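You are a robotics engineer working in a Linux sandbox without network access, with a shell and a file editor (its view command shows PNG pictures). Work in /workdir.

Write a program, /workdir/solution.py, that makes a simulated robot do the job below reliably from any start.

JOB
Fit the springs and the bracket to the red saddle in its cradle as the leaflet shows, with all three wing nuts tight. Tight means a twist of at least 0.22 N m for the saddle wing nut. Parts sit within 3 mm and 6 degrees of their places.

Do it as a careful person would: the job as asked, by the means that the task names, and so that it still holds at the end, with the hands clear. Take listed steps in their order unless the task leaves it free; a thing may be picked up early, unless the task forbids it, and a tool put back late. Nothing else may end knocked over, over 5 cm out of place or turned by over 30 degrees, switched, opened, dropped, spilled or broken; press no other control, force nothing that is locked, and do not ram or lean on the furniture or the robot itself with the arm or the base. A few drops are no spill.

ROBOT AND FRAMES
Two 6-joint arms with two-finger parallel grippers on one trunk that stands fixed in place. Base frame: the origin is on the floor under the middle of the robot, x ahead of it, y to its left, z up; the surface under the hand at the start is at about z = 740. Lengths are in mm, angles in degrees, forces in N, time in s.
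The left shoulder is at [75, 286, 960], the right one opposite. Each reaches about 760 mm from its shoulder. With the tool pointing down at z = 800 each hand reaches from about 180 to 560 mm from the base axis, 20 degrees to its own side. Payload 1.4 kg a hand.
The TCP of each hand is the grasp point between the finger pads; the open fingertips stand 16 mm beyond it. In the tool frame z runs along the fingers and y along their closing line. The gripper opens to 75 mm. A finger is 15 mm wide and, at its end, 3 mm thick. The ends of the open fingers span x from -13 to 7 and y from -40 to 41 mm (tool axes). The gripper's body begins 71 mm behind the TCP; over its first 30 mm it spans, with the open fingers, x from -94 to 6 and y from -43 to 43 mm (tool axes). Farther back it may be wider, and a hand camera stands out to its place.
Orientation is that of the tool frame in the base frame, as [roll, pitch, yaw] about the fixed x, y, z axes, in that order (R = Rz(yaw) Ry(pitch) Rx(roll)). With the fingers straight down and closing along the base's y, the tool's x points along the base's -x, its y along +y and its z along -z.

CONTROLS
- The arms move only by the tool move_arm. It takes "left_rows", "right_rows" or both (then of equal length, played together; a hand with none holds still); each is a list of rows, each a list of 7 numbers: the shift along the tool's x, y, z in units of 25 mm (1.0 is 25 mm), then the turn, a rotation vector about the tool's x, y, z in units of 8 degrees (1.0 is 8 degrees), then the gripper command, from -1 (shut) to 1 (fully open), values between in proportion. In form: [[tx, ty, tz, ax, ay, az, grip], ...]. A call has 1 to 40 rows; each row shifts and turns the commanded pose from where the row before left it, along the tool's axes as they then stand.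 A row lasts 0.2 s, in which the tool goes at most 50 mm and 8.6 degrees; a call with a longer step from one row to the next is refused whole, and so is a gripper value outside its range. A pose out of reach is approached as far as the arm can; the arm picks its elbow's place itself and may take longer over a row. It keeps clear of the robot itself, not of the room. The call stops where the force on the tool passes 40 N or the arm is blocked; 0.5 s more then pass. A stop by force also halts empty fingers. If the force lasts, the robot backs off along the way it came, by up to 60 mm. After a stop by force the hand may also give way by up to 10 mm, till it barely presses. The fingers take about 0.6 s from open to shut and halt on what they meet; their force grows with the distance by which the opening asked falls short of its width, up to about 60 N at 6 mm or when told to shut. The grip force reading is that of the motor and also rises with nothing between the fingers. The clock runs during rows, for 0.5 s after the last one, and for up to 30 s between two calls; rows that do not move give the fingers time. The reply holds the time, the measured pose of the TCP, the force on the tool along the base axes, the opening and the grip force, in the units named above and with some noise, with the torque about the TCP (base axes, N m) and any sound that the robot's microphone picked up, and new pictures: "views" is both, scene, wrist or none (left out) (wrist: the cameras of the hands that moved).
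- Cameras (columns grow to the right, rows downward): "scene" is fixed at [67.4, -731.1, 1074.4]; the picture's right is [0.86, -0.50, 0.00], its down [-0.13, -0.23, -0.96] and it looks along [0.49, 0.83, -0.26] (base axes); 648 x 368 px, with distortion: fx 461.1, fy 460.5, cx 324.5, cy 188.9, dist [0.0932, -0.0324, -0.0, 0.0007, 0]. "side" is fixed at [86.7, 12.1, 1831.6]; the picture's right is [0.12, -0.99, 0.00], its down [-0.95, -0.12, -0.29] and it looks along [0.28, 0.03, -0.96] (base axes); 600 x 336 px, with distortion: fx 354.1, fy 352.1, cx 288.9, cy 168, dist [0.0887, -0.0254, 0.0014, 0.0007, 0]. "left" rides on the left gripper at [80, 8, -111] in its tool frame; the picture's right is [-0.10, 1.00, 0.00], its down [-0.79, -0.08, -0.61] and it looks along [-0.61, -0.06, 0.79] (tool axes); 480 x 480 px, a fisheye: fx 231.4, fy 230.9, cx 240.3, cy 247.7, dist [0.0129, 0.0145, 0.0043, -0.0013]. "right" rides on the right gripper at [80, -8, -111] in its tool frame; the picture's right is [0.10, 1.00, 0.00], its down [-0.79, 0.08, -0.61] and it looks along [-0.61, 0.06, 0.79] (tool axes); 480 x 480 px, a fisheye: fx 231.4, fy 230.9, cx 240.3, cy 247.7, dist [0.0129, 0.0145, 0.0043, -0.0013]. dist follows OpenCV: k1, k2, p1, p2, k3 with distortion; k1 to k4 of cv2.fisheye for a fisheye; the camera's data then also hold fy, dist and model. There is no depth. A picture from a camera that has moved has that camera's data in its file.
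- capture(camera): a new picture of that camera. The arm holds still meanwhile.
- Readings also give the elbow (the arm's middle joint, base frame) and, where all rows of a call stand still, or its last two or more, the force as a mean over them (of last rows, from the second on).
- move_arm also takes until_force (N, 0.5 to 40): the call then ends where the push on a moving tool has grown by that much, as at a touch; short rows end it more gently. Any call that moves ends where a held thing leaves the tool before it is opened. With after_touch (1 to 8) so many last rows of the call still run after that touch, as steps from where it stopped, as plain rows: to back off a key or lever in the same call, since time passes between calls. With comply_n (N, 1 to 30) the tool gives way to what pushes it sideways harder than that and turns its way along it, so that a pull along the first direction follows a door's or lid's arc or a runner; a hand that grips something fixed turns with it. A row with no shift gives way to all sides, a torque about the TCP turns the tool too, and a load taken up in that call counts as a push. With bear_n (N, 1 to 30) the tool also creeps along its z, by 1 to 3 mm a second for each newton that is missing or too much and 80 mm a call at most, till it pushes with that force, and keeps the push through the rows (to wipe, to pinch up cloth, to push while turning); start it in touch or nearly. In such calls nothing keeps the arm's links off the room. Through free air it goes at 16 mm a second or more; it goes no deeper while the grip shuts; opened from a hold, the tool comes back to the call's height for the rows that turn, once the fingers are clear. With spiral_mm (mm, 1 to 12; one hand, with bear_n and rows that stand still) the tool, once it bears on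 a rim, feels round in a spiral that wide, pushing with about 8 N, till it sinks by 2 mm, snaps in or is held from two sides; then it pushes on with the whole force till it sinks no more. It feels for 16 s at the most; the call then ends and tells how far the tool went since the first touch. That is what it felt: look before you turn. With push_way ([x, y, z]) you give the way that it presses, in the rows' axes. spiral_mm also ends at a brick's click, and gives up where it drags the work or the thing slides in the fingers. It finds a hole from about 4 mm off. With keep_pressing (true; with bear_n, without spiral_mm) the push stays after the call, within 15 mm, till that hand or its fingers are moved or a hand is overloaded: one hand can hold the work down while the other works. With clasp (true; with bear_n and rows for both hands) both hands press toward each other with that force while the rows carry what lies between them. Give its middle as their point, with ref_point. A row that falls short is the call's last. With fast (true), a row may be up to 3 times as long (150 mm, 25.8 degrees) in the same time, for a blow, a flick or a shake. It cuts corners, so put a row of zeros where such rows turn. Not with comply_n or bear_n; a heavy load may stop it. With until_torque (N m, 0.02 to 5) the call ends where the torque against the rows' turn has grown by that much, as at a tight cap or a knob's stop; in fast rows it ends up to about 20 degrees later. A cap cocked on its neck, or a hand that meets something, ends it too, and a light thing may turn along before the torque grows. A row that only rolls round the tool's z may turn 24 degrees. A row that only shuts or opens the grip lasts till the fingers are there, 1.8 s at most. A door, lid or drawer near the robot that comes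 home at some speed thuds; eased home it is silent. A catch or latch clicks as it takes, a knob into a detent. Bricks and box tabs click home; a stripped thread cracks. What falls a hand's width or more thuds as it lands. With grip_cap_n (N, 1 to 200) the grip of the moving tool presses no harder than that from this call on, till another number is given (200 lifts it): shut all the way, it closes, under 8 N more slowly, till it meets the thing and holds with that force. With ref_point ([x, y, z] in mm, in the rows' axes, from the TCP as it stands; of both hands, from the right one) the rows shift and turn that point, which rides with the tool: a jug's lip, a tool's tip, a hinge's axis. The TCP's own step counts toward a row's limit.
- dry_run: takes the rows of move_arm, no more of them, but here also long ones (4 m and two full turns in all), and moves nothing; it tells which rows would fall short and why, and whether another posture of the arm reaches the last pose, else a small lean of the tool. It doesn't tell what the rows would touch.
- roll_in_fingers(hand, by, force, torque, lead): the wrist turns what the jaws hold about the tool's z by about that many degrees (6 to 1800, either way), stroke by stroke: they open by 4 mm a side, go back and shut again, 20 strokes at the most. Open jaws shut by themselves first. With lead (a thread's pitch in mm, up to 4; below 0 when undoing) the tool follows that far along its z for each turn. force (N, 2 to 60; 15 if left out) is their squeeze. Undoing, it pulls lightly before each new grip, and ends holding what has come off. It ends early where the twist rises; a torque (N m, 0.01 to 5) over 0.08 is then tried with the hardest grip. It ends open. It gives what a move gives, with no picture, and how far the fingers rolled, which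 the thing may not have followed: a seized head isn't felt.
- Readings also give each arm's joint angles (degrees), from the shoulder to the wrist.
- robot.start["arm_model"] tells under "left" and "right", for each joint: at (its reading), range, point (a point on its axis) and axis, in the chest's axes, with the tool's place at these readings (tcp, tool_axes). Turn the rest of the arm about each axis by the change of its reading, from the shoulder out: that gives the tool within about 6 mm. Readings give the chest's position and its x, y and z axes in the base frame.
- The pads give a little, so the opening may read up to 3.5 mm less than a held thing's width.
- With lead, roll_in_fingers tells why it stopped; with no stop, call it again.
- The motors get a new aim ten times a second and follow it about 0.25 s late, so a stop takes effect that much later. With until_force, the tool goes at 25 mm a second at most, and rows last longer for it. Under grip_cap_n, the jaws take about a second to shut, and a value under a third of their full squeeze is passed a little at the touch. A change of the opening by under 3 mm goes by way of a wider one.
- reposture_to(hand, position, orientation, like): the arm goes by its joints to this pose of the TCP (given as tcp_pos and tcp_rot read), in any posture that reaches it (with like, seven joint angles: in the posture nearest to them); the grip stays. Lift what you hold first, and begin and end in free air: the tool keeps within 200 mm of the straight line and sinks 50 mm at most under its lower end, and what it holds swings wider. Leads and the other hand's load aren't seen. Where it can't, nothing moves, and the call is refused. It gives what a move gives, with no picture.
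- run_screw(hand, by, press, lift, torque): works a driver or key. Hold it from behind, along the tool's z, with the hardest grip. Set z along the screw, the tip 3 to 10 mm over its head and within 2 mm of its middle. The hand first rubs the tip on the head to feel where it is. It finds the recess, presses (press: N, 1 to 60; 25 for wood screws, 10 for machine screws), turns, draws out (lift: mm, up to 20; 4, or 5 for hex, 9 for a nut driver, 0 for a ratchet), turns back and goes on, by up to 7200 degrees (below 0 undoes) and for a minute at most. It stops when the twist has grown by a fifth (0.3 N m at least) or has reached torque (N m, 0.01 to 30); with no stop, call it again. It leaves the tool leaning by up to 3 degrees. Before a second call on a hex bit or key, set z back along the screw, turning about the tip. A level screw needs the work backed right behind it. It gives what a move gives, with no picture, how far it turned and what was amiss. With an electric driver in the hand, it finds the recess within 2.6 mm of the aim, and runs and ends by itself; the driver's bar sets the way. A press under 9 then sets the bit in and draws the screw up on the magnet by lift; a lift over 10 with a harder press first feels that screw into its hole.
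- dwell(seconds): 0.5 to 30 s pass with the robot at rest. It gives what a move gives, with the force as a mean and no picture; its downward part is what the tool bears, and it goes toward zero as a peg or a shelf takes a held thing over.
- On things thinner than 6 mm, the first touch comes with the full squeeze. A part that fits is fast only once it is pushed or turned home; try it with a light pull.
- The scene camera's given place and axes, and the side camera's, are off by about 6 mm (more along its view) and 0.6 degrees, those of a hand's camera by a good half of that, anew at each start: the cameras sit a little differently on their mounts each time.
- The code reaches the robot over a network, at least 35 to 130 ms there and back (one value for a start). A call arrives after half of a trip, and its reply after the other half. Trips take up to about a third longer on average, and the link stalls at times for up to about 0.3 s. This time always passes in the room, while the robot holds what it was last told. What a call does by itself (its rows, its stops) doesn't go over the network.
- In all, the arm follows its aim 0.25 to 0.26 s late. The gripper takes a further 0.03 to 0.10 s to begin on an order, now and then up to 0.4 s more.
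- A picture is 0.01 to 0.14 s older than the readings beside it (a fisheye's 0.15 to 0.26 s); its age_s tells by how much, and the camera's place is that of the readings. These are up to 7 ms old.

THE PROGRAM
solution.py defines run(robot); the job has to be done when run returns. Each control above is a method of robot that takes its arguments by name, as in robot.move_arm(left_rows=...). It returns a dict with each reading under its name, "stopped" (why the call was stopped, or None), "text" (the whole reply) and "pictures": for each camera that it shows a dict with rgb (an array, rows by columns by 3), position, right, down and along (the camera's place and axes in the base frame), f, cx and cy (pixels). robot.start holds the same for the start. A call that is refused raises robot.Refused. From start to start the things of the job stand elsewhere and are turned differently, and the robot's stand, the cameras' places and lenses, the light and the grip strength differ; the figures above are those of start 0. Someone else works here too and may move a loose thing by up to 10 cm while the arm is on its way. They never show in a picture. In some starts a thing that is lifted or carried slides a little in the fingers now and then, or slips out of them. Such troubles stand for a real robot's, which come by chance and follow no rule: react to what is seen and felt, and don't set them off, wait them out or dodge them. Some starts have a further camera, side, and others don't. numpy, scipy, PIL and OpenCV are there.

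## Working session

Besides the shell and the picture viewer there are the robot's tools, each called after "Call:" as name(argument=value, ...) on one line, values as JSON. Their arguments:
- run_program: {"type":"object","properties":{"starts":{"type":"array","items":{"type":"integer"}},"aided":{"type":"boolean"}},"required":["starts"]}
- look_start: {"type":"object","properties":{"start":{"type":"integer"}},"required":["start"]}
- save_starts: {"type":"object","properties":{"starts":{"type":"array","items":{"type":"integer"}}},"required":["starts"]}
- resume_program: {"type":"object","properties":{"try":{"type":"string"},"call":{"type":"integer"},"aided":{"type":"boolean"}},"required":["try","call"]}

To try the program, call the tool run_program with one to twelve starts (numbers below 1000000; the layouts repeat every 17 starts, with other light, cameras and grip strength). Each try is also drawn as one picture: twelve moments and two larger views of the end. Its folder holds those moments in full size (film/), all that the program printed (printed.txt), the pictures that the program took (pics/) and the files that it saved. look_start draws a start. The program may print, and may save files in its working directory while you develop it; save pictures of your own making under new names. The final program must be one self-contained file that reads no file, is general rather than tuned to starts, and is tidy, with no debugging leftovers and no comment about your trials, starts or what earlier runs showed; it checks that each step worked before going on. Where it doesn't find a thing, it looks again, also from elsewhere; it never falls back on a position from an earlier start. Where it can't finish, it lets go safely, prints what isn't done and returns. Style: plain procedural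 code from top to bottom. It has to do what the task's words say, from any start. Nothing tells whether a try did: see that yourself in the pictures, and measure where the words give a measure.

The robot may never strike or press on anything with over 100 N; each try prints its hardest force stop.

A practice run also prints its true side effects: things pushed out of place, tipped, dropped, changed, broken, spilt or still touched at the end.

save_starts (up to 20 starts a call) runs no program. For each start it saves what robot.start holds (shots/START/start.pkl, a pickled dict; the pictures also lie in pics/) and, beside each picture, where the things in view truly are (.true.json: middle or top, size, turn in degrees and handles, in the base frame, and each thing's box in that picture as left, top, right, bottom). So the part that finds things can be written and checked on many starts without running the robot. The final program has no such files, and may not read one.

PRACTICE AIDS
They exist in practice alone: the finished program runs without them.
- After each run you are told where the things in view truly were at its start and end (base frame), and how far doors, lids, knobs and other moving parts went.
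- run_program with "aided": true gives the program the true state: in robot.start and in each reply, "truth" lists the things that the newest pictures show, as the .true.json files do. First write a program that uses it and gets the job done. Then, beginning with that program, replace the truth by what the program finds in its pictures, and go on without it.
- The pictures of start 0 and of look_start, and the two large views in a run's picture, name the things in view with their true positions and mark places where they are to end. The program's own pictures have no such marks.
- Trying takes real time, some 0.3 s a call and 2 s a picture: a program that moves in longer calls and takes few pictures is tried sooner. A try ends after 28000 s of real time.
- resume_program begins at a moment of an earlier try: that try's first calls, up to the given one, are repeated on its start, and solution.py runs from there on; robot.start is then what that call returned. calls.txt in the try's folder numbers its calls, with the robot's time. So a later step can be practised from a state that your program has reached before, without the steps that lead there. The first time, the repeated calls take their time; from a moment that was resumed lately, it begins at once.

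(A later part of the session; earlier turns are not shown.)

```bash
cd /workdir; cat src/50_motion.py src/60_plan.py
```

```text
# ---------------------------------------------------------------- moving an arm
# "aim" is the commanded posture. A moving joint trails it by FRICTION degrees; a joint that is
# held back pushes with STIFFNESS N m for each further degree.

FRICTION = np.array([0.3, 0.55, 0.38, 0.33, 0.33, 0.33])
STIFFNESS = np.radians([80.0, 80, 80, 10, 10, 10])
PARKED = {"left": np.array([35.0, -10, 95, 75, 0, 0]), "right": np.array([-35.0, -10, 95, 75, 0, 0])}
STRETCHED_ELBOW = 45.0


def take_readings(reply):
    for hand in HANDS:
        axes = Rotation.from_euler("xyz", reply[hand + "_tcp_rot"], degrees=True).as_matrix()
        arms[hand].update(q=inverse(hand, (np.array(reply[hand + "_tcp_pos"]), axes)),
                          angles=list(reply[hand + "_joint angles"]), width=reply[hand + "_gripper_width"],
                          force=np.array(reply[hand + "_wrist_force"]), torque=np.array(reply[hand + "_wrist_torque"]))


def joints(hand):
    arm = arms[hand]
    return arm["q"] - arm["error"][12:18] * arm["slack"]


def tool_pose(hand, q=None):
    return true_tool(hand, joints(hand) if q is None else q, 0, arms[hand]["error"])


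def rigid_postures(hand, poses):
    """The joint angles for a pose or a stack of them, if the joints didn't flex."""
    error = arms[hand]["error"]
    stand = true_stand(hand, error)
    return inverse(hand, (local(stand, poses[0]), stand[1].T @ poses[1])) - error[:6]


def posture(hand, pose):
    """The joint angles that truly put the tool at this pose."""
    flex, q = arms[hand]["error"][6:12], rigid_postures(hand, pose)
    return q - flex * gravity_torque(hand, q - flex * gravity_torque(hand, q))


def joint_room(hand, poses):
    """How many degrees the joints are from their limits, for a pose or a stack of them."""
    q = rigid_postures(hand, poses)
    return np.minimum(q - JOINT_LOW, JOINT_HIGH - q).min(-1)


def set_aim(robot, hand, q):
    """Command this posture outright: rows are relative, so the aim drifts a little with each move."""
    arm = arms[hand]
    position, axes = forward(hand, np.clip(q, JOINT_LOW, JOINT_HIGH))
    arm.update(aim=q, moves=0)
    with suppress(robot.Refused):
        take_readings(robot.reposture_to(hand=hand, position=position.tolist(), like=arm["angles"],
                                         orientation=Rotation.from_matrix(axes).as_euler("xyz", degrees=True).tolist()))
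        arm["aim"] = np.clip(q, JOINT_LOW, JOINT_HIGH)


def track_slack(arm, start, aims):
    """Follow each motor through its backlash, on its way from start to where it is read now."""
    motors = [start]
    for aim in aims:
        motors.append(np.clip(motors[-1], aim - FRICTION / 2, aim + FRICTION / 2))
    steps = np.diff(motors, axis=0)
    shares = np.abs(steps) + 1e-6
    for step in steps + (arm["q"] - motors[-1]) * shares / shares.sum(0):
        arm["slack"] = np.clip(arm["slack"] + step / np.maximum(arm["error"][12:18], 0.02), -1, 1)


def play(robot, hand, path, opening=None, **options):
    """Command the postures of the path, one row each, with more rows where a step is too long."""
    arm = arms[hand]
    arm["opening"] = arm["opening"] if opening is None else opening
    grip = float(np.clip(2 * arm["opening"] / FULL_OPENING - 1, -1, 1))
    rows, aims, pose, todo = [], [arm["aim"]], forward(hand, arm["aim"]), list(path)
    while todo:
        following = forward(hand, todo[0])
        shift, turn = local(pose, following[0]), rotvec(pose[1].T @ following[1])
        pieces = int(max(np.linalg.norm(shift) / 49, np.linalg.norm(turn) / 8.5)) + 1
        if pieces > 1:
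            todo[:1] = np.linspace(aims[-1], todo[0], pieces + 1)[1:]
            continue
        rows.append([float(v) for v in (*shift / 25, *turn / 8, grip)])
        aims.append(todo.pop(0))
        pose = following
    for first in range(0, len(rows), 40):
        start = arm["q"]
        reply = robot.move_arm(**{hand + "_rows": rows[first:first + 40]}, **options)
        take_readings(reply)
        if reply["stopped"] or "out of reach" in reply["text"]:
            set_aim(robot, hand, arm["q"])
            return False
        track_slack(arm, start, aims[first + 1:first + 41])
        arm.update(aim=aims[min(first + 40, len(rows))], moves=arm["moves"] + 1)
    return True


def set_fingers(robot, hand, opening, **options):
    play(robot, hand, [arms[hand]["aim"]] * 2, opening, **options)
    return arms[hand]["width"]


def jacobian(hand, q, point=np.zeros(3)):
    """How far a point of the tool goes for one radian of each joint."""
    tool, points, axes = chain(hand, q)
    return np.cross(axes, apply(tool, point) - points)


def working_point(hand):
    """The point, in the tool's frame, at which the hand pushes: the held part's hole, or the fingertips."""
    held = arms[hand]["held"]
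    return apply(held["hold"], hole_of(held["kind"])) if held else TIP * UP


def leaning(hand, q, force):
    """How far the joints' aims have to lead for the hand to bear its load and push with this force."""
    torque, held = jacobian(hand, q, working_point(hand)) @ force, arms[hand]["held"]
    if held:
        torque += WEIGHTS.get(held["kind"], 0) * jacobian(hand, q, held["hold"][0])[:, 2]
    return arms[hand]["trim"] + torque / 1000 / STIFFNESS


def follow(robot, hand, poses, push=np.zeros(3), opening=None, **options):
    """Take the tool through the poses, one row each, with each joint's aim leading by its friction.
    push is the force for the tool to exert, throughout or at each pose."""
    trailing, path = joints(hand), []
    for pose, force in zip(poses, np.broadcast_to(push, (len(poses), 3))):
        q = posture(hand, pose)
        trailing = np.clip(trailing, q - 0.3, q + 0.3)
        path.append(q + FRICTION * np.tanh((q - trailing) / 0.12) + leaning(hand, q, force))
    return play(robot, hand, np.clip(path, JOINT_LOW - 2, JOINT_HIGH + 2), opening, **options)


def straight(start, goal, speed):
    """Poses along a straight line, slowing down toward its end."""
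    shift, turn = goal[0] - start[0], rotvec(goal[1] @ start[1].T)
    count = int(max(np.linalg.norm(shift), 2 * np.linalg.norm(turn)) / (0.13 * speed)) + 2
    return [(start[0] + t * shift, rot(t * turn) @ start[1]) for t in np.sin(np.linspace(0, np.pi / 2, count + 1)[1:])]


def glide(robot, hand, goal, speed=50.0, **options):
    return follow(robot, hand, straight(tool_pose(hand), goal, speed), **options)


def settle(robot, hand, goal, within=1.0):
    """Glide to a pose in free air, and trim the joints' aims by what they fall short."""
    arm, point = arms[hand], working_point(hand)
    for _ in range(4):
        glide(robot, hand, goal, 40)
        arm["trim"] = np.clip(arm["trim"] + 0.5 * (posture(hand, goal) - joints(hand)), -1, 1)
        if np.linalg.norm((apply(goal, point) - apply(tool_pose(hand), point))[:2]) < within:
            break


def relax(robot, hand, push=np.zeros(3), opening=None):
    """Stay in place, and push with no more than this force."""
    return play(robot, hand, [arms[hand]["q"] + leaning(hand, arms[hand]["q"], push)] * 2, opening)


def take_picture(robot, hand):
    arm = arms[hand]
    if arm["q"][2] < STRETCHED_ELBOW:
        take_readings(robot.dwell(seconds=1))
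    shot = robot.capture(camera=hand)["pictures"][hand]
    return make_picture(hand, shot, arm["q"], arm["slack"], arm["width"])


@cache
def tool_points(width):
    """Points on the ends of the fingers, and points on the rest of the hand and its camera."""
    heights, front, back, thick = np.array(FINGER_SECTIONS[::-1]).T

    def fingers(levels, spacing):
        return [(x, side * (width / 2 + y), z) for z in levels for side in (-1, 1)
                for rear in [np.interp(z, heights, back)] for y in (0, np.interp(z, heights, thick))
                for x in np.linspace(rear, np.interp(z, heights, front), int((6 - rear) / spacing) + 2)]

    body = [(x, y, z) for x in np.linspace(-94, 8, 6) for y in np.linspace(-50, 50, 6) for z in (-68, -100)]
    camera = [(80 + 19 * np.sin(a), y, -111 + 19 * np.cos(a)) for a in np.arange(-1.2, 3, 0.6) for y in (-18, 0, 18)]
    bar = [(x, y, -125) for x in (20, 40, 60) for y in (-15, 15)]
    return np.array(fingers((TIP, 12, 7, 1, -6, -14), 5)), np.array(fingers((-28, -44, -60), 18) + body + camera + bar)


def clearance(poses, width, load=None):
    """For a stack of tool poses: the least height of the fingers' ends and the load over the things
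    on the bench, and that of the rest of the hand."""
    ends, rest = tool_points(width)
    gaps = []
    for points, heights in ((ends if load is None else np.vstack([ends, load]), "near"), (rest, "wide")):
        places = poses[0][:, None] + points @ np.swapaxes(poses[1], 1, 2)
        gaps.append((places[..., 2] - height_at(places, bench[heights])).min(1))
    return gaps


def stack(poses):
    return np.array([pose[0] for pose in poses]), np.array([pose[1] for pose in poses])


def raised(hand, q, by):
    """The posture with the hand lifted from the shoulder by about so much."""
    points = chain(hand, q)[1]
    lift = np.degrees(by / np.linalg.norm(points[3] - points[1]))
    return np.clip(q + lift * np.array([0, -1, 0, 0.8, 0, 0]), JOINT_LOW, JOINT_HIGH)


def route(hand, goal, width):
    """The corners of the lowest path to the posture that stays well clear of the things on the bench."""
    start, held = arms[hand]["aim"], arms[hand]["held"]
    ends, rest = tool_points(width)
    points = np.vstack([ends[::3], rest] + ([apply(held["hold"], skin(held["kind"], 8))] if held else []))

    def gaps(a, b):
        path = np.linspace(a, b, int(np.abs(b - a).max() / 1.5) + 2)
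        places = np.array([apply(tool_pose(hand, q), points) for q in path])
        return (places[..., 2] - height_at(places, bench["wide"])).min(1)

    lifts = (0, 25, 50, 80, 120, 170)
    ways_out = [[raised(hand, q, by) for by in lifts] for q in (start, goal)]
    dips = [[min(gap.min() - min(gap[0] - 2, 12), 0) for gap in map(partial(gaps, ways[0]), ways)] for ways in ways_out]
    best = None
    for first, second in sorted(np.ndindex(len(lifts), len(lifts)), key=sum):
        corners = [start, ways_out[0][first], ways_out[1][second], goal]
        margin = min(12 + np.abs(goal - start).max(), 32)
        spare = min(gaps(*corners[1:3]).min() - margin, 0) + dips[0][first] + dips[1][second]
        if best is None or spare > best[0] + 1:
            best = spare, corners
        if spare >= 0:
            break
    return best[1]


def paced(hand, corners):
    """Rows that speed up and slow down smoothly from each corner to the next."""
    path = []
    for a, b in zip(corners, corners[1:]):
        length = max(np.abs(b - a).max() / 5.5, np.linalg.norm(forward(hand, b)[0] - forward(hand, a)[0]) / 35)
        length *= np.interp(min(a[2], b[2]), [JOINT_LOW[2], STRETCHED_ELBOW], [2.5, 1])
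        if length > 0.01:
            steps = np.minimum(np.hanning(int(length) + 4)[1:-1], 0.6)
            path += list(a + np.outer(np.cumsum(steps) / steps.sum(), b - a))
    return path + [corners[-1]] * 2


def travel(robot, hand, goal, opening=None):
    """Go to a posture through free air, after the other arm has made room. Returns whether it got there."""
    other = HANDS[hand == "left"]
    for _ in range(2):
        if np.abs(arms[other]["aim"] - PARKED[other]).max() > 3:
            play(robot, other, paced(other, route(other, PARKED[other], arms[other]["width"])))
    if arms[hand]["moves"] > 12:
        set_aim(robot, hand, arms[hand]["aim"])
    corners = route(hand, goal, max(arms[hand]["width"], opening or 0))
    return play(robot, hand, paced(hand, corners), opening)


# ---------------------------------------------------------------- planning grips and placings
# A hold is a part's pose in the frame of the tool.

# The band of each part that the fingers take, as (radius, z from, z to).
BANDS = {"pad": (16, 0, 7), "spring": (14, 18, 40), "spacer": (13, 21, 43), "cup": (15.5, 7, 10),
         "bracket": (11.2, 14, 38), "washer": (11, 0, 2), "nut": (8.5, 1, 11)}
# The height of each part's underside when it is fitted, and the tilt from which it falls back upright.
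SEATS = {"pad": 758, "spring": 765, "spacer": 765, "cup": 798, "bracket": 808, "washer": 812, "nut": 814}
STEADY = {"pad": 40, "spring": 12, "spacer": 12, "cup": 20, "bracket": 4, "washer": 50, "nut": 26}
# How far a part is tipped to catch its stud, and how far beside the stud its hole first lands.
TIPPING = {"pad": 22, "cup": 22, "washer": 22, "bracket": 15}
LANDING = {"pad": 8, "cup": 5, "washer": 7, "bracket": 6}
TILTS = np.arange(-55, 76, 2.5)
HOVER = 30.0
NOSE = 2
NUT_START, NUT_OPENING, PITCH = 70, 62, 1.25
RAKE = 55

failed_grips = []


def stud_top(stud):
    return apply(bench["saddle"], [*STUDS[stud], STUD_TOP])


def reach_to(hand, places):
    return np.linalg.norm((places - BASE[hand])[..., :2], axis=-1)


def heading_to(hand, place):
    return np.degrees(np.arctan2(*(place - BASE[hand])[1::-1]))


def nearest_hand(place):
    return min(HANDS, key=lambda hand: reach_to(hand, place))


def pinches(kind, closing):
    """The ways to pinch a part along about this line of its own frame: the line that the part
    offers, half its width there, and points midway between the places that the fingers meet."""
    radius, low, high = BANDS[kind]
    across, height = unit(closing * [1, 1, 0]), height_of(kind)
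    band, wing = (np.outer(np.linspace(*span, 5), UP) for span in ((low, high), (13, 22)))
    found = [(across, radius, band)] if kind != "nut" or abs(across[0]) < 0.2 else []
    if kind in ("spring", "spacer"):
        found.append((UP, height / 2, (radius - 2) * circle(8) + height / 2 * UP))
    if kind == "nut":
        found += [(np.eye(3)[0], WING[:, 0].max(), wing)]
        found += [(np.eye(3)[1], WING_THICKNESS / 2, wing[-1:] + [x, 0, 0]) for x in (-16, 16)]
    return [(line * np.sign(line @ closing), half, points) for line, half, points in found if abs(line @ closing) > 0.91]


def depth_in_fingers(poses, points):
    """For a stack of tool poses: how far inside the finger's face the best of the points lies."""
    x, _, z = np.moveaxis((points - poses[0][:, None]) @ poses[1], 2, 0)
    _, front, back, _ = FINGER_SECTIONS[0]
    return np.minimum(np.minimum(TIP - z, front - x), 0.77 * (x - back) + 0.64 * (TIP - z)).max(1)


def ease(hand, poses, rise):
    """A score of how easily the arm takes these poses and rises from them; below 0 it cannot."""
    room = np.minimum(joint_room(hand, poses), joint_room(hand, shifted(poses, rise * UP)))
    return np.minimum(room - 1, 0.5 + 0.1 * np.minimum(room, 32))


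def comfort(hand, poses, opening, rise, overlap):
    """A score of each of a stack of tool poses: -inf if the arm can't take it, if the hand meets
    something, or if the fingertips go deeper into something than by the overlap."""
    score = ease(hand, poses, rise)
    near = score > 0
    ends, rest = clearance((poses[0][near], poses[1][near]), opening)
    score[near] += np.where((ends > -overlap) & (rest > 3), 0.1 * np.minimum(rest, 20) + 0.1 * np.minimum(ends, 0), -np.inf)
    return np.where(near, score, -np.inf)


def fingers_at(place, yaw, tilts):
    """A stack of tool poses with the fingers closing level and their lowest point at the place."""
    axes = rot(yaw * UP) @ np.array([pointing(0, tilt) for tilt in tilts])
    tips = np.c_[5.6 * np.clip(tilts / 40, -1.15, 1), 0 * tilts, 0 * tilts + TIP]
    return place - (axes @ tips[..., None])[..., 0], axes


def times_failed(poses):
    """For a stack of tool poses: how often a grip much like it has failed."""
    return sum((np.linalg.norm(poses[0] - position, axis=1) < 25) & ((poses[1] * axes).sum((1, 2)) > 2.85)
               for position, axes in failed_grips)


def grips(part, hand):
    """The ways to take the part, best first, and of those that give the same hold only the best."""
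    kind, pose, found = part["kind"], part["pose"], {}
    for yaw in np.arange(0, 360, 5.0) + yaw_of(pose):
        ahead, closing, _ = rot(yaw * UP).T
        for line, half, points in pinches(kind, closing @ pose[1]):
            line, points = pose[1] @ line, apply(pose, points)
            centre, skew = points.mean(0), angle(line, closing)
            opening = round(2 * half + 14 + 0.4 * skew)
            aligned = turned(pose, rotvec(swing(line, closing)), centre)
            shallow = points[:, 2].max() - centre[2] - 5
            for way, offset in enumerate((-9 * UP, shallow * UP, 3 * ahead - 9 * UP, -3 * ahead - 9 * UP)):
                poses = fingers_at(centre + offset, yaw, TILTS)
                if joint_room(hand, poses).max() < 0:
                    continue
                ends, rest = clearance(poses, opening)
                lift = np.maximum(np.where(ends < 2, -ends, 0), 4 - rest)
                poses = shifted(poses, np.outer(lift, UP))
                depth = np.minimum(*(depth_in_fingers(poses, points + side * half * line) for side in (-1, 1)))
                easy = ease(hand, poses, HOVER + 5)
                score = (np.minimum(depth, 5.5) + easy + 0.1 * np.minimum(rest + lift, 20)
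                         - 0.04 * np.abs(TILTS - 5) - 0.2 * skew - 0.5 * (way > 0) - 2 * times_failed(poses))
                for i in np.flatnonzero((depth > 1.2) & (easy > 0)):
                    tool = poses[0][i], poses[1][i]
                    hold = compose(invert(tool), aligned)
                    key = (*np.round(hold[0] / 3), *np.round(hold[1][:, 0 if kind == "bracket" else 2] * 30), half, i)
                    if key not in found or score[i] > found[key]["score"]:
                        found[key] = {"hand": hand, "tool": tool, "hold": hold, "opening": opening, "width": 2 * half,
                                      "press": (ends[i] + lift[i] < 0.1) * (3.5 if depth[i] < 3.5 else 1.5), "score": score[i]}
    return sorted(found.values(), key=lambda grip: -grip["score"])


def threading(kind, hold):
    """How a held part is tipped to catch a stud: its hole, its low side and the angle, in its own frame."""
    toward_wrist = local(hold, -TOOL) + 8 * hold[1][0]
    low = unit(np.cross(UP, hold[1][1]))
    low = unit(hole_of(kind)) if kind == "bracket" else low * np.sign(low @ toward_wrist)
    return hole_of(kind), low, TIPPING.get(kind, 0)


def tipped(pose, hole, low, by):
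    return turned(pose, by * pose[1] @ np.cross(UP, low), apply(pose, hole))


def fitting(hand, kind, hold, opening, stud):
    """The score of the best way to fit a part that is held so, and the part's pose on the stud's top."""
    if kind == "bracket":
        tops = stack([compose(bench["saddle"], (np.r_[POST, STUD_TOP], np.eye(3)))])
    else:
        tops = stack([(stud_top(stud), rot(yaw * UP)) for yaw in range(0, 360, 10)])
    top = np.zeros(3), np.eye(3)
    moves = [top, tipped(top, *threading(kind, hold)), shifted(top, (max(SEATS[kind], 765) - STUD_TOP) * UP)]
    if kind == "nut":
        moves = [(top[0], rot(-share * NUT_START * UP)) for share in (0, 0.5, 1)]
    score = np.inf
    for move in moves:
        tool = compose(move, invert(hold))
        score = np.minimum(score, comfort(hand, (tops[0] + tops[1] @ tool[0], tops[1] @ tool[1]), opening, 22, 7))
        if score.max() < 0:
            break
    best = score.argmax()
    return score[best] - 0.08 * angle(hold[1][:, 2], [-0.1, 0, -1]), (tops[0][best], tops[1][best])


def free_spots(kind, hands):
    """(score, place) of some level, open places on the bench that are handy for one of these hands."""
    grid = apply(bench["frame"], level_grid([TABLE_FRONT - 10, -500], [TABLE_BACK, 440], 0, 4.0))
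    inland = local(bench["frame"], grid)[..., 0] > TABLE_FRONT + 55
    grid[..., 2] = height_at(grid, bench["near"])
    size, room = 125 if kind == "bracket" else 22, np.full(grid.shape[:2], -np.inf)
    for level in (TABLE_TOP, BOARD_TOP):
        flat, clear = (4 * cv2.distanceTransform(np.uint8(np.abs(grid[..., 2] - level) < step), cv2.DIST_L2, 5)
                       for step in (1, 13))
        room = np.where(inland & (flat > size), 0.1 * np.minimum(flat - size, 14) + 0.05 * np.minimum(clear, 70), room)
    spots = []
    for hand in hands:
        score = room - np.maximum(np.abs(reach_to(hand, grid) - 400) - 70, 0) / 25
        for _ in range(4):
            best = np.unravel_index(score.argmax(), score.shape)
            if np.isfinite(score[best]):
                spots.append((room[best] - max(abs(reach_to(hands[0], grid[best]) - 400) - 70, 0) / 25, grid[best]))
                score[np.linalg.norm(grid - grid[best], axis=2) < 45] = -np.inf
    return spots


def releases(kind, hold, opening):
    """(score, tilt of the tool, height of the part's middle) of the best ways to set a held part down."""
    ups = np.array([pointing(0, tilt)[2] for tilt in TILTS])
    centre = apply(hold, height_of(kind) / 2 * UP)
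    body, ends, rest = (((centre - points) @ ups.T).max(0) for points in (apply(hold, skin(kind, 5)), *tool_points(opening)))
    height = np.max([body, ends - 1, rest + 4], axis=0)
    tilt = angle(ups, hold[1][:, 2])
    tilt = np.minimum(tilt, 180 - tilt) if kind in TWO_WAY else tilt
    score = -np.where(tilt < STEADY[kind], 5 * tilt / STEADY[kind], 12 + 0.1 * tilt + 0.5 * body) - 0.7 * (height - body)
    score[height - body > 9] = -np.inf
    return [(score[i], TILTS[i], height[i]) for i in np.argsort(-score)[:2] if np.isfinite(score[i])]


def setting_down(hand, kind, hold, opening, release, spots):
    """The score of the best of the spots for this release, and the tool's pose there."""
    score, tilt, height = release
    axes = np.tile([pointing(yaw, tilt) for yaw in range(0, 360, 15)], (len(spots), 1, 1))
    merit, places = (np.repeat(values, 24, axis=0) for values in zip(*spots))
    poses = places + height * UP - axes @ apply(hold, height_of(kind) / 2 * UP), axes
    merit = merit + comfort(hand, poses, opening, HOVER + 15, 2)
    if kind == "bracket":
        merit -= angle(axes @ hold[1][:, 0], bench["saddle"][1][:, 0]) / 20
    return score + merit.max(), (poses[0][merit.argmax()], axes[merit.argmax()])


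def staging(kind, ways, stud):
    """Of these grips, the best for standing the part up within easy reach: (score, grip, tool's pose)."""
    spots = {hand: free_spots(kind, (nearest_hand(stud_top(stud)), hand)) for hand in {grip["hand"] for grip in ways}}
    pairs = [(grip, release) for grip in ways if spots[grip["hand"]]
             for release in releases(kind, grip["hold"], grip["opening"])]
    best = -np.inf, None, None
    for grip, release in sorted(pairs, key=lambda pair: -pair[0]["score"] - pair[1][0])[:150]:
        if grip["score"] + release[0] + 9.7 > best[0]:
            score, pose = setting_down(grip["hand"], kind, grip["hold"], grip["opening"], release, spots[grip["hand"]])
            best = max(best, (score + grip["score"], grip, pose), key=lambda plan: plan[0])
    return best


def stands_level(part):
    feet = apply(part["pose"], min(BANDS[part["kind"]][0], 13) * circle(12))
    return tilt_of(part) < 1 and np.abs(height_at(feet) - feet[:, 2]).max() < 2


def plan_for(part, stud, detour):
    """(score, grip, whether the part can go straight on the stud); no grip if the fingers can't take it.
    detour is the cost of setting the part down on the way."""
    kind = part["kind"]
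    map_obstacles(part["pose"][0])
    ways = sorted((grip for hand in HANDS for grip in grips(part, hand)), key=lambda grip: -grip["score"])
    score, grip, _ = staging(kind, ways, stud)
    best = score - detour, grip, False
    map_obstacles(stud_top(stud))
    for grip in ways if stands_level(part) else ():
        if grip["score"] + 5.7 > best[0] and grip["width"] == 2 * BANDS[kind][0] and angle(grip["tool"][1][:, 2], -UP) < 41:
            score = grip["score"] + fitting(grip["hand"], kind, grip["hold"], grip["opening"], stud)[0]
            best = max(best, (score, grip, True), key=lambda plan: plan[0])
    map_obstacles()
    return best


def raking(part):
    """(hand, tool's pose, direction) for dragging a part with the shut fingertips over its top, or None."""
    map_obstacles(part["pose"][0])
    hand, centre, body = nearest_hand(middle(part)), middle(part), apply(part["pose"], skin(part["kind"], 3))
    choices = np.array(list(product(range(-60, 61, 10), range(10, 76, 5), range(-105, 106, 15), range(0, 22, 3))))
    heading, beyond = rot(heading_to(hand, centre) * UP), choices[:, 3:]
    axes = heading @ np.array([pointing(*choice[:3]) for choice in choices])
    ahead = unit(axes[:, :, 2] * [1, 1, 0])
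    tips = centre * [1, 1, 0] + beyond * ahead
    behind = ((tips[:, None] - body) * ahead[:, None]).sum(2)
    slope = -axes[:, 2:, 2] / np.linalg.norm(axes[:, :2, 2], axis=1, keepdims=True)
    tips[:, 2] = np.where(behind > -2, body[:, 2] - slope * np.maximum(behind, 0), body[:, 2].min()).max(1) + 3
    poses = tips - TIP * axes[:, :, 2], axes
    score = np.min([comfort(hand, shifted(poses, -drag * ahead - 3 * UP), 0, HOVER, 6) for drag in (0, RAKE / 2, RAKE)], 0)
    hook = np.minimum(body[:, 2].max() + 3 - tips[:, 2], 8)
    best = (score + hook + 0.2 * beyond[:, 0] - 0.02 * np.abs(choices[:, 0]) - times_failed(poses)).argmax()
    map_obstacles()
    return (hand, (poses[0][best], axes[best]), -ahead[best]) if np.isfinite(score[best]) else None


def over_nut(place, yaw, tilt):
    """The tool's pose with the fingers round a nut whose underside is at the place."""
    positions, axes = fingers_at(place + 3 * UP, yaw, np.array([tilt]))
    return positions[0], axes[0]


def wrenching(stud):
    """(hand, tilt, least yaw, greatest yaw) with which the nut on this stud is turned in the longest strokes."""
    place, best = stud_top(stud), (-np.inf,)
    map_obstacles(place)
    for hand, tilt in product(HANDS, range(10, 56, 5)):
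        yaws = heading_to(hand, place) + np.arange(-180, 181, 5)
        poses = stack([over_nut(np.r_[place[:2], SEATS["nut"]], yaw, tilt) for yaw in yaws])
        score = comfort(hand, poses, NUT_OPENING, HOVER + 8, 3)
        for stroke in (90, 180):
            worst = np.lib.stride_tricks.sliding_window_view(score, stroke // 5 + 1).min(1)
            least = yaws[worst.argmax()]
            best = max(best, (worst.max() + stroke / 60 - 0.03 * abs(tilt - 15), hand, tilt, least, least + stroke))
    map_obstacles()
    return best[1:] if np.isfinite(best[0]) else None
```

```bash
cd /workdir; cat src/45_finding.py src/30_bench.py src/40_parts.py
```

```text
# ---------------------------------------------------------------- finding parts in pictures

# Each kind's map of evidence, and how much a wood-like look counts against it: steel mirrors the wood.
LOOKS = {"pad": (0, 0.4), "cup": (1, 0.3), "spring": (3, 0.8), "spacer": (2, 0.15), "washer": (2, 1.0),
         "nut": (2, 0.12), "bracket": (3, 1.0), "any": (3, 1.0)}
LEAST_AREA = {"pad": 150, "cup": 120, "spring": 250, "spacer": 200, "washer": 50, "nut": 40}
PATCH_STEP = 1.5


def evidence(picture):
    """Maps that are positive where the picture shows something black, brass, steel or any of these,
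    negative where it shows the wood or the saddle, and zero where the background is unknown."""
    if "evidence" not in picture:
        size = picture["open"].shape
        pixels = np.stack(np.meshgrid(np.arange(1.5, size[1], 4), np.arange(1.5, size[0], 4)), axis=-1)
        ground = height_at(on_level(picture, pixels, TABLE_TOP + 5))
        tall = cv2.dilate(bench["heights"], np.ones((19, 19)))
        for z in np.arange(TABLE_TOP, picture["camera"][0][2], 25):
            ground[height_at(on_level(picture, pixels, z), tall) > max(z, RIM_TOP + 2)] = 0
        ground = cv2.resize(ground, size[::-1], interpolation=cv2.INTER_NEAREST)
        pan = cv2.resize(np.float32(height_at(on_level(picture, pixels, RIM_TOP)) == PAN_TOP), size[::-1]) > 0.9
        known = cv2.erode(picture["open"] * (ground > 0), np.ones((5, 5))) > 0
        light = cv2.dilate(ground, np.ones((15, 15))) > TABLE_TOP
        shades = np.log(picture["smooth"] / np.float32(255 * 128) + 0.04)
        warmth, green = shades @ np.float32([1, 0, -1]), shades @ np.float32([-0.7, 1, -0.3])
        maps = np.zeros((*size, 4), np.float32)
        for region in (known & light, known & ~light):
            wood = region & (ground < PAN_TOP) & (green > -0.15)
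            if wood.sum() > 500:
                greener = green[region] - np.median(green[wood])
                odd = np.maximum(1 - warmth[region] / np.median(warmth[wood]), 0) / 0.25 + greener / 0.04 - 1.3
                odd = np.where(pan[region], np.maximum(odd, green[region] / 0.1 + 2.7), odd)
                black = (np.median(shades[wood, 1]) - shades[region, 1] - 0.45) / 0.15
                brass = (greener - 0.075) / 0.025
                looks = np.c_[np.maximum(black, -0.3), brass, np.minimum(-brass, np.maximum(-black, 0.4)), odd]
                maps[region] = np.minimum(looks, odd[:, None])
        picture["evidence"] = np.int16(100 * np.clip(maps, -1, 1))
        for stud in range(3):
            explain([picture], {"kind": "stud", "pose": (stud_top(stud), np.eye(3))})
    return picture["evidence"]


def likeness(picture, kind, points):
    value = sample(evidence(picture), project(picture, points))[..., LOOKS[kind][0]] / np.float32(100)
    return np.maximum(value, LOOKS[kind][1] * value)


def silhouette(picture, part):
    mask = np.zeros_like(picture["open"])
    pixels = np.int32(np.clip(project(picture, apply(part["pose"], skin(part["kind"], 0.8))) + 0.5, 0, len(mask) - 1))
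    mask[pixels[:, 1], pixels[:, 0]] = 1
    return cv2.morphologyEx(mask, cv2.MORPH_CLOSE, np.ones((3, 3)))


def explain(pictures, part):
    """Take a known part out of the pictures' evidence."""
    for picture in pictures:
        maps, covered = evidence(picture), cv2.dilate(silhouette(picture, part), np.ones((5, 5))) > 0
        maps[covered & (maps[..., 3] > 0)] = 0


def best_views(pictures, place, count=6):
    """The nearest pictures that show the place, from as many sides as can be."""
    ring = place + 20 * circle(12)
    sights = np.array([place - picture["camera"][0] for picture in pictures])
    shown = np.array([(likeness(picture, "any", ring) != 0).mean() for picture in pictures])
    merit, chosen = (shown > 0.3) * shown / np.linalg.norm(sights, axis=1), []
    while len(chosen) < count and merit.max() > 0:
        chosen.append(merit.argmax())
        merit *= np.minimum(1, 0.6 + angle(sights, sights[chosen[-1]]) / 50)
        merit[chosen[-1]] = 0
    return [pictures[i] for i in chosen]


@cache
def attitudes(kind):
    """The orientations in which a loose part may lie, the upright ones first."""
    found = []
    for tilt in np.arange(0, 91 if kind in TWO_WAY else 181, 22.5):
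        for heading in np.linspace(0, 360, int(15.5 * np.sin(np.radians(tilt))) + 1, endpoint=False):
            found += [rot(heading * UP) @ rot([0, tilt, 0]) @ rot(spin * UP)
                      for spin in range(0, 180, 180 if kind != "nut" else 30 if tilt else 15)]
    return np.array(found)


@cache
def filling(kind):
    """Points all through a part, a little short of its surface."""
    points = np.moveaxis(np.mgrid[-21:21.1:1.2, -21:21.1:1.2, 1:height_of(kind):1.3], 0, 3).reshape(-1, 3)
    return points[solid(kind, points[:, None] + 0.35 * np.vstack([np.eye(3), -np.eye(3)])).all(1)]


def resting_heights(bodies, spots):
    """How high the middle of each body lies when it is lowered onto the bench at each spot."""
    ground = height_at(spots.mean(0) + level_grid([-64, -64], [65, 65], 0), bench["ground"])
    if np.ptp(ground) == 0:
        return np.tile(ground.max() - bodies[..., 2].min(1), (len(spots), 1))
    cells = np.int32(np.round(bodies[..., :2])) @ [129, 1]
    return np.array([(ground.ravel()[cells + start] - bodies[..., 2]).max(1)
                     for start in np.int32(np.round(spots - spots.mean(0))[:, :2] + 64) @ [129, 1]])


def match_shape(kind, place, views, turns, reach):
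    """For each spot within reach of the place and each orientation: where the part's middle would
    rest, and the area of its silhouette that looks like it."""
    centre = UP * height_of(kind) / 2
    flat = level_grid(place[:2] - reach, place[:2] + reach + 1, 0, 2.0).reshape(-1, 3)
    heights = resting_heights((skin(kind, 5) - centre) @ np.swapaxes(turns, 1, 2), flat)
    spots = np.float32(flat[:, None] + (heights[..., None] if reach else place[2]) * UP)
    bodies = np.float32(filling(kind) - centre) @ np.float32(np.swapaxes(turns, 1, 2))
    half, origin = int(np.linalg.norm(bodies[0], axis=1).max() * 1.15 / PATCH_STEP) + 1, spots.mean((0, 1), float)
    gain = 0.0
    for view in views:
        sight = origin - view["camera"][0]
        axes = swing(UP, sight)

        def cells(offsets, limit):
            u, v, depth = np.moveaxis(offsets @ np.float32(axes / [PATCH_STEP, PATCH_STEP, np.linalg.norm(sight)]), 2, 0)
            row, column = (np.int32(np.clip(w / (1 + depth), -limit, limit) + (limit + 0.5)) for w in (u, v))
            return row * (2 * limit + 1) + column

        side = PATCH_STEP * (half + reach)
        patch = likeness(view, kind, origin + level_grid([-side] * 2, [side + 1] * 2, 0, PATCH_STEP) @ axes.T)
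        shapes = np.zeros((len(turns), (2 * half + 1) ** 2), np.float32)
        np.put_along_axis(shapes, cells(bodies, half), 1, axis=1)
        windows = np.lib.stride_tricks.sliding_window_view(patch, (2 * half + 1,) * 2).reshape(-1, shapes.shape[1])
        gain = gain + np.take_along_axis(windows @ shapes.T, cells(spots - np.float32(origin), reach), axis=0)
    return spots, gain * PATCH_STEP ** 2 / len(views)


def tilt_of(part):
    tilt = angle(part["pose"][1][:, 2], UP)
    return min(tilt, 180 - tilt) if part["kind"] in TWO_WAY else tilt


def toppled(kind, pose, floor):
    """The pose in which the part comes to rest on a level floor."""
    if angle(pose[1][:, 2], UP) < 30:
        return np.r_[pose[0][:2], floor], swing(pose[1][:, 2], UP) @ pose[1]
    centre, turn = UP * height_of(kind) / 2, pose[1]
    body = skin(kind, 3) - centre
    for step in np.repeat([4, 2, 1], [12, 3, 3]):
        turn = max([turn] + [rot(step * way) @ turn for way in circle(12)], key=lambda t: (body @ t[2]).min())
    return np.r_[apply(pose, centre)[:2], floor - (body @ turn[2]).min()] - turn @ centre, turn


def refine(kind, pose, views, floor=None):
    """The part fitted to the edges in the pictures: at rest on a level floor, or else leaning on a step."""
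    spread = [3, 3, 1.5, 10, 10, 10]
    if floor:
        pose, spread = toppled(kind, pose, floor), [3, 3, 1e-3, 1e-3, 1e-3, 10]
    pose, support = fit_pose(partial(part_outline, kind), pose, views, spread, [5, 4, 3, 2, 1.5])
    if kind in TWO_WAY and pose[1][2, 2] < 0:
        pose = compose(pose, (height_of(kind) * UP, rot([180, 0, 0])))
    return {"kind": kind, "pose": pose, "support": support, "floor": floor}


def likely_area(part, views):
    return match_shape(part["kind"], middle(part), views, part["pose"][1][None], 0)[1].item()


def prior(part):
    """How likely a part is to lie like this: it has to rest on the bench, and most stand upright."""
    body = apply(part["pose"], skin(part["kind"], 3))
    gaps = body[:, 2] - height_at(body)
    feet = np.float32(body[gaps < 2.5, :2])
    if len(feet) < 3 or cv2.pointPolygonTest(cv2.convexHull(feet), middle(part)[:2], True) < -2:
        return 0.7
    return np.interp(tilt_of(part), [0.1, 1, 125, 150], [1.2, 1, 1, 0.8])


def roughness(part, views):
    """How much the brightness varies along a tube: a spring's coils show, the spacer is smooth."""
    lines = apply(part["pose"], (9 * circle(16))[:, None] + np.arange(4, 37, 1.5)[:, None] * UP)
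    shades = [np.log(colours(view, project(view, lines))[..., 2] + 0.1) for view in views]
    return np.median(np.abs(np.diff(shades, 2, axis=2)))


def identify(place, kinds, pictures):
    """The part, of one of these kinds, that the pictures show near the place, or None."""
    views, guesses, found = best_views(pictures, place), [], []
    for kind in kinds if len(views) > 1 else ():
        turns = attitudes(kind)
        spots, gain = match_shape(kind, place, views, turns, 14)
        stances = np.digitize(angle(turns[:, :, 2], UP), [1, 60, 120, 179])
        for stance in set(stances):
            spot, turn = np.unravel_index((gain * (stances == stance)).argmax(), gain.shape)
            pose = spots[spot, turn] - turns[turn][:, 2] * height_of(kind) / 2, turns[turn]
            guesses.append((gain[spot, turn] * (1 + 0.2 * (stance == 0)), kind, pose))
    guesses.sort(key=lambda guess: -guess[0])
    for gain, kind, pose in guesses[:7]:
        if gain > max(50, 0.7 * guesses[0][0]):
            body = apply(pose, skin(kind, 3))
            ground = height_at(body, bench["ground"])
            gaps = body[:, 2] - ground
            floors = [ground[gaps.argmin()]]
            if np.ptp(height_at(body[gaps < gaps.min() + 12, None] + 2 * circle(4))) > 1:
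                floors.append(None)
            found += [refine(kind, pose, views, floor) for floor in floors]
    for part in found:
        if part["kind"] in ("spring", "spacer"):
            kind = "spring" if roughness(part, views) > 0.016 else "spacer"
            part.update(refine(kind, part["pose"], views, part["floor"]))
        part["area"] = likely_area(part, views)
        part["merit"] = part["area"] * (0.3 + part["support"]) * prior(part)
    best = max(found, key=lambda part: part["merit"], default=None)
    if best is None or best["support"] < 0.17 or best["area"] < LEAST_AREA[best["kind"]]:
        return None
    return dict(best, rough=roughness(best, views))


def find_bracket(pictures):
    """A list with the bracket, empty if the pictures don't show it."""
    grid = level_grid(bench["frame"][0][:2] - 280, bench["frame"][0][:2] + [300, 600], TABLE_TOP + PLATE_THICKNESS, 4.0)
    votes, seen = np.zeros(grid.shape[:2]), 0.05
    for picture in pictures:
        odd = likeness(picture, "bracket", grid)
        weight = (200 / np.linalg.norm(grid - picture["camera"][0], axis=2)) ** 4
        votes, seen = votes + weight * odd, seen + weight * (odd != 0)
    pose = place_shape(PLATE, votes / seen, grid, 0.55)
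    if pose is None:
        return []
    part = refine("bracket", pose, best_views(pictures, pose[0] + TABLE_TOP * UP, 3), TABLE_TOP)
    return [dict(part, checked=True)] if part["support"] > 0.25 else []


def find_parts(pictures, kinds, near=None):
    """All the parts of these kinds that the pictures show, anywhere or near a place."""
    flat = apply(bench["frame"], level_grid([TABLE_FRONT, -620], [TABLE_BACK, 440], 0, 3.0))
    flat[..., 2] = height_at(flat)
    layers = np.array([flat + z * UP for z in (3, 12, 38)])
    untried, found = np.tile((flat[..., 2] > 0) & (flat[..., 2] <= PAN_TOP), (3, 1, 1)), []
    if near is not None:
        untried &= np.linalg.norm((flat - near)[..., :2], axis=2) < 130
    while untried.any():
        places, votes, seen = layers[untried], 0.0, 0.3
        for picture in pictures:
            odd = likeness(picture, "any", places)
            weight = 200 / np.linalg.norm(places - picture["camera"][0], axis=1)
            votes, seen = votes + weight ** 2 * odd, seen + weight ** 2 * (odd != 0)
        filled = np.zeros(untried.shape, np.float32)
        filled[untried] = np.maximum(votes / seen, 0) * (seen > 1)
        untried &= filled > 0
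        mass = cv2.GaussianBlur(np.moveaxis(filled, 0, 2), (0, 0), 2.5)
        if mass.max() < 0.12:
            break
        row, column, layer = np.unravel_index(mass.argmax(), mass.shape)
        place = layers[layer, row, column]
        part = identify(place, kinds, pictures)
        untried &= np.linalg.norm(layers - place, axis=3) > 12
        if part:
            found.append(part)
            explain(pictures, part)
    return found


# ---------------------------------------------------------------- the saddle and the bench round it
# The saddle's frame lies on the floor under its middle, with the nose toward -y.

TABLE_TOP, BOARD_TOP, CRADLE_TOP, PAN_TOP, RIM_TOP, STUD_TOP = 740.0, 749.0, 752.0, 758.0, 769.0, 822.0
TABLE_FRONT, TABLE_BACK, WALL = -191.0, 318.0, 340.0
SADDLE_CIRCLES = [(60.1, 94.6), (-117.3, 40.1)]
STUDS = np.array([[58.0, 61.5], [-58.0, 61.5], [0.0, -123.5]])
PEGS = [(0, -162)] + [(side * x, y) for x, y in ((45, -130), (103, 59), (43, 152)) for side in (-1, 1)]
# Blocks as (x from, x to, y from, y to, top): the cradle, the parts board and its three ridges.
BLOCKS = [(-111, 111, -178, 178, CRADLE_TOP), (-147, 171, -405, -214, BOARD_TOP)] + [
    (-64, -34, y - 4, y + 4, 757.0) for y in (-373.5, -309.5, -245.5)]
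# Room left to the neighbouring jobs, and the leaflets, which lean back from LEAFLET_FOOT.
NEIGHBOURS = [(-45, 5, -549, -499, 815), (-15, 130, -770, -620, 900), (-80, 100, -900, -790, 800),
              (-152, -38, 438, 750, 805), (0, 170, 458, 545, 950), (-35, 450, 600, 750, 1020)]
LEAFLETS, LEAFLET_FOOT = [(-211, 211), (-900, -481)], 128.0
# The front edge and the top of the plate that the arms stand on, in the robot's frame.
PLINTH_FRONT, PLINTH_TOP = 143.0, 895.0
MAP_LOW, MAP_HIGH = np.array([-480.0, -900.0]), np.array([450.0, 750.0])

bench = {"stacks": [PAN_TOP] * 3}


def saddle_rim(count=90):
    """Points round the saddle's rim, and their outward directions."""
    (rear, big), (nose, small) = SADDLE_CIRCLES
    lean = np.arcsin((big - small) / (rear - nose))
    back, front = np.linspace(-lean, np.pi + lean, count // 2), np.linspace(np.pi + lean, 2 * np.pi - lean, count // 6)
    share = np.linspace(0, 1, count // 6 + 2)[1:-1]
    turn = np.r_[back, 0 * share + back[-1], front, 0 * share + front[-1]]
    blend = np.r_[0 * back, share, 0 * front + 1, 1 - share]
    outward = np.c_[np.cos(turn), np.sin(turn), 0 * turn]
    centres = np.c_[0 * blend, rear + blend * (nose - rear), 0 * blend + RIM_TOP]
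    return centres + outward * (big + blend * (small - big))[:, None], outward


def saddle_outline(eye):
    points, outward = saddle_rim()
    far = (unit(points - eye) * outward).sum(1) > -0.05
    return [(points[far], np.cross(UP, outward[far]), outward[far], "red")]


def map_bench():
    """Height maps of the fixed things, 1 mm a cell, in the saddle's frame: as they are, and a little shrunk."""
    x, y, heights = np.moveaxis(np.float32(level_grid(MAP_LOW, MAP_HIGH, TABLE_TOP)), 2, 0)
    heights = np.ascontiguousarray(heights)
    heights[(x < TABLE_FRONT) | (x > TABLE_BACK)] = 0
    heights[x > WALL] = 1100
    heights[x + bench["frame"][0][0] < PLINTH_FRONT] = PLINTH_TOP
    for x0, x1, y0, y1, top in BLOCKS + NEIGHBOURS:
        heights[(x >= x0) & (x <= x1) & (y >= y0) & (y <= y1)] = top
    for y0, y1 in LEAFLETS:
        sheet = (x >= LEAFLET_FOOT) & (y >= y0) & (y <= y1)
        heights[sheet] = np.minimum(TABLE_TOP + 4 + 1.72 * (x[sheet] - LEAFLET_FOOT), 1010)
    rim = np.int32(saddle_rim()[0][:, :2] - MAP_LOW + 0.5)[:, ::-1]
    cv2.fillConvexPoly(heights, rim, PAN_TOP)
    cv2.polylines(heights, [rim], True, RIM_TOP, 4)
    for x, y in np.int32(np.array(PEGS) - MAP_LOW):
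        cv2.circle(heights, (y, x), 7, RIM_TOP + 1, -1)
    bench.update(heights=heights, ground=cv2.erode(np.maximum(heights, TABLE_TOP), np.ones((5, 5))))


def height_at(points, heights=None):
    cells = np.clip(local(bench["frame"], points)[..., :2], MAP_LOW, MAP_HIGH - 1) - MAP_LOW + 0.5
    return (bench["heights"] if heights is None else heights)[cells[..., 0].astype(int), cells[..., 1].astype(int)]


def place_shape(polygon, votes, grid, least):
    """The pose on the floor at which the votes are highest within the polygon and lowest round it."""
    step, pose = grid[1, 0, 0] - grid[0, 0, 0], None
    for yaw in range(0, 360, 4):
        shape = np.zeros((81, 81), np.float32)
        cv2.fillPoly(shape, [np.int32((polygon @ rot(yaw * UP)[:2, :2].T)[:, ::-1] / step + 40.5)], 1)
        border = cv2.dilate(shape, np.ones((11, 11))) - shape
        score = cv2.filter2D(np.float32(votes), -1, (shape / shape.sum() - border / border.sum()) / 2)
        if score.max() > least:
            least, pose = score.max(), (grid.reshape(-1, 3)[score.argmax()] * [1, 1, 0], rot(yaw * UP))
    return pose


def find_saddle(pictures):
    """The saddle's rough pose: where its shape best covers the red in the pictures, or None."""
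    grid = level_grid([0, -700], [900, 800], RIM_TOP - 8, 5.0)
    votes, seen = 0.0, 0.2
    for picture in pictures:
        pixels = project(picture, grid)
        red, green, blue = np.moveaxis(colours(picture, pixels) + 0.02, 2, 0)
        weight = sample(picture["open"], pixels, cv2.INTER_NEAREST) * unit(grid - picture["camera"][0])[..., 2] ** 2
        votes = votes + 10 * weight * np.where((red > 1.4 * green) & (red * blue > 1.35 * green ** 2), 1, -1)
        seen = seen + 10 * weight
    return place_shape(saddle_rim()[0][:, :2], votes / seen, grid, 0.4)


# ---------------------------------------------------------------- the parts' shapes
# A part's frame lies in the middle of its underside, as fitted. Its round body is a list of tubes:
# (inner radius, outer radius below, outer radius above, z from, z to).

TUBES = {"pad": [(4.4, 16, 16, 0, 7), (4.4, 9.5, 9.5, 7, 10.5), (4.4, 9.5, 7.3, 10.5, 13)],
         "spring": [(10.5, 14, 14, 0, 40)],
         "spacer": [(10.3, 13, 13, 0, 43)],
         "cup": [(4.4, 7.3, 9.5, 0, 2.5), (4.4, 9.5, 9.5, 2.5, 7), (4.4, 15.5, 15.5, 7, 10)],
         "bracket": [(9, 11.2, 11.2, 4, 74)],
         "washer": [(4.5, 11, 11, 0, 2)],
         "nut": [(3.9, 8.5, 7.15, 0, 11)],
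         "stud": [(0, 4, 4, PAN_TOP - STUD_TOP, -1), (0, 4, 3, -1, 0)]}
WING = np.array([(7.5, 3.3), (15, 6.5), (19.5, 10), (20.5, 21), (18.5, 23), (14, 23), (11.5, 20.5), (7, 11)])
WING_THICKNESS, PLATE_THICKNESS, COIL_PITCH = 3.8, 4.0, 6.1
POST = np.array([0.0, -8.5])
PLATE = np.array([(15, -130), (15, 55), (74, 55), (74, 85), (-74, 85), (-74, 55), (-15, 55), (-15, -130)], float)

TWO_WAY = ("spring", "spacer", "washer")
COUNTS = {"pad": 3, "spring": 2, "spacer": 1, "cup": 2, "bracket": 1, "washer": 3, "nut": 3}
WEIGHTS = {"spring": 0.4, "spacer": 0.5, "cup": 0.3, "bracket": 3.5, "nut": 0.2}

# The known parts, each with its kind and pose; one that is fitted also names its stud.
parts = []


def within(polygon, u, v):
    inside = np.zeros(np.shape(u), bool)
    for (u0, v0), (u1, v1) in zip(polygon, np.roll(polygon, 1, axis=0)):
        if v0 != v1:
            inside ^= ((v0 > v) != (v1 > v)) & (u < u0 + (v - v0) * (u1 - u0) / (v1 - v0))
    return inside


def solid(kind, points):
    x, y, z = np.moveaxis(points, -1, 0)
    r = np.hypot(x, y)
    inside = np.zeros(r.shape, bool)
    for hole, below, above, z0, z1 in TUBES[kind]:
        inside |= (z >= z0) & (z <= z1) & (r >= hole) & (r <= below + (z - z0) / (z1 - z0) * (above - below))
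    if kind == "nut":
        inside |= (np.abs(y) < WING_THICKNESS / 2) & within(WING, np.abs(x), z)
    if kind == "bracket":
        holes = np.any([np.hypot(x - u, y - v) < 5 for u, v in STUDS - POST], axis=0)
        inside |= (z >= 0) & (z <= PLATE_THICKNESS) & within(PLATE, x, y) & ~holes
    return inside


def circle(count):
    turn = np.arange(count) * 2 * np.pi / count
    return np.c_[np.cos(turn), np.sin(turn), 0 * turn]


@cache
def skin(kind, spacing):
    """Points all over a part's surface."""
    points = []
    for hole, below, above, z0, z1 in TUBES[kind]:
        corners = [(hole, z0), (below, z0), (above, z1), (hole, z1)]
        for r, z in np.vstack([corners, polyline(corners + corners[:1], spacing)[0]]):
            points.append(r * circle(int(6.3 * r / spacing) + 4) + z * UP)
    if kind in ("nut", "bracket"):
        polygon = WING if kind == "nut" else PLATE
        flat = level_grid(polygon.min(0), polygon.max(0), 0, spacing).reshape(-1, 3)[:, :2]
        flat = np.vstack([flat[within(polygon, *flat.T)], polygon, polyline([*polygon, polygon[0]], spacing)[0]])
        if kind == "nut":
            points += [np.insert(flat * [side, 1], 1, y * WING_THICKNESS / 2, axis=1)
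                       for side in (-1, 1) for y in np.linspace(-1, 1, int(WING_THICKNESS / spacing) + 2)]
            points.append(below * circle(24) + z1 * UP)
        else:
            points += [np.insert(flat, 2, z, axis=1) for z in (0, PLATE_THICKNESS)]
    return np.vstack(points)


def height_of(kind):
    return WING[:, 1].max() if kind == "nut" else TUBES[kind][-1][4]


def hole_of(kind):
    """The hole that goes on its stud first."""
    return np.r_[STUDS[NOSE] - POST, 0] if kind == "bracket" else np.zeros(3)


def middle(part):
    return apply(part["pose"], UP * height_of(part["kind"]) / 2)


def part_outline(kind, eye):
    """The edges of a part that show from eye: its contour, and the rims of a smooth, bright one."""
    edges = []
    for hole, below, above, z0, z1 in TUBES[kind]:
        for r, z, face in ((below, z0, -1), (above, z1, 1)):
            ring = circle(int(2 * r) + 8)
            sight = unit(eye - r * ring - z * UP)
            end_shows = face * sight[:, 2] > 0
            side_shows = (sight * (ring + UP * (below - above) / (z1 - z0))).sum(1) > 0
            rim = end_shows & (kind not in ("pad", "spring", "bracket", "stud"))
            keep = rim | ((end_shows != side_shows) & (z1 - z0 > 3 or kind in ("pad", "stud")))
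            edges.append(np.c_[r * ring + z * UP, np.cross(UP, ring), ring + 0.3 * face * UP, rim][keep])
            ring = circle(int(2 * hole) + 8)
            if rim.all() and face * sight[0, 2] > 0.3:
                edges.append(np.c_[hole * ring + z * UP, np.cross(UP, ring), 0.3 * face * UP - ring, ring[:, 2] + 1])
        for side in (-1, 1) if z1 - z0 > 3 and np.hypot(*eye[:2]) > 0.25 * abs(eye[2]) else ():
            out = rot(UP * side * np.degrees(np.arccos(min(1, below / np.hypot(*eye[:2]))))) @ unit(eye * [1, 1, 0])
            points, tangents = polyline([below * out + z0 * UP, above * out + z1 * UP], 2.5)
            edges.append(np.c_[points, tangents, 0 * points + out, 0 * points[:, 0]])
    if kind == "nut":
        for side in (-1, 1):
            points, tangents = polyline(np.insert(WING * [side, 1], 1, 0, axis=1), 2.5)
            out = side * np.cross([0, 1, 0], tangents)
            face = -np.sign(((eye - points) * out).sum(1) * eye[1])[:, None] * np.array([0, 1, 0])
            edges.append(np.c_[points + face * WING_THICKNESS / 2, tangents, out + face, 0 * points[:, 0]])
    if kind == "bracket":
        lines = [polyline(np.insert([*PLATE, PLATE[0]], 2, 0, axis=1), 5)]
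        lines += [(5 * circle(12) + [*(hole - POST), 0], np.cross(circle(12), UP)) for hole in STUDS]
        for points, tangents in lines:
            out = np.cross(tangents, UP)
            face = -np.sign(((eye - points) * out).sum(1))[:, None] * UP
            edges.append(np.c_[points + (face + UP) * PLATE_THICKNESS / 2, tangents, out + face, 0 * points[:, 0]])
    points, tangents, outward, rim = np.split(np.vstack(edges), [3, 6, 9], axis=1)
    steps = np.r_[0.3, 0.7, np.arange(1.2, 110 if kind == "bracket" else 45, 1.2)]
    sight = unit(eye - points)[:, None] * steps[:, None]
    beside = (points + 0.5 * unit(outward))[:, None]
    keep = ~solid(kind, beside + sight).any(1) & ((rim[:, 0] > 0) | ~solid(kind, beside - sight).any(1))
    keep &= ~solid(kind, points + 0.2 * outward * [-1, -1, 1]) | (rim[:, 0] == 0)
    if kind == "spring":
        points, tangents = points - outward * [1, 1, 5.3], tangents * COIL_PITCH / 3
    channels = {"pad": ["dark"], "spring": ["grey", "colour"]}.get(kind, ["colour"])
    return [(points[keep], tangents[keep], outward[keep], channel) for channel in channels]


def map_obstacles(without=(0, 0), wary=False):
    """Bring the height maps up to date: with every thing as it is, and with every thing widened.
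    What stands at the place without is left out; wary allows for parts that are not known."""
    heights = bench["heights"].copy()
    spared = local(bench["frame"], [*without[:2], 0])[:2]
    for stud in STUDS[np.linalg.norm(STUDS - spared, axis=1) > 8]:
        cv2.circle(heights, np.int32(stud - MAP_LOW + 0.5)[::-1].tolist(), 4, STUD_TOP, -1)
    for part in parts:
        if np.linalg.norm(local(bench["frame"], part["pose"][0])[:2] - spared) > 8:
            points = local(bench["frame"], apply(part["pose"], skin(part["kind"], 0.8)))
            cells = np.int32(np.clip(points[:, :2], MAP_LOW, MAP_HIGH - 1) - MAP_LOW + 0.5)
            np.maximum.at(heights, tuple(cells.T), np.float32(points[:, 2]))
    bench["blocks"] = cv2.dilate(heights, np.ones((19, 19)))
    if wary:
        y = np.arange(MAP_LOW[1], MAP_HIGH[1])
        heights = np.maximum(heights, np.float32(TABLE_TOP + np.where((y < -430) | (y > 170), 75, 53)))
    bench["near"] = cv2.dilate(heights, np.ones((5, 5)))
    bench["wide"] = cv2.dilate(heights, cv2.getStructuringElement(cv2.MORPH_ELLIPSE, (23, 23)))
```

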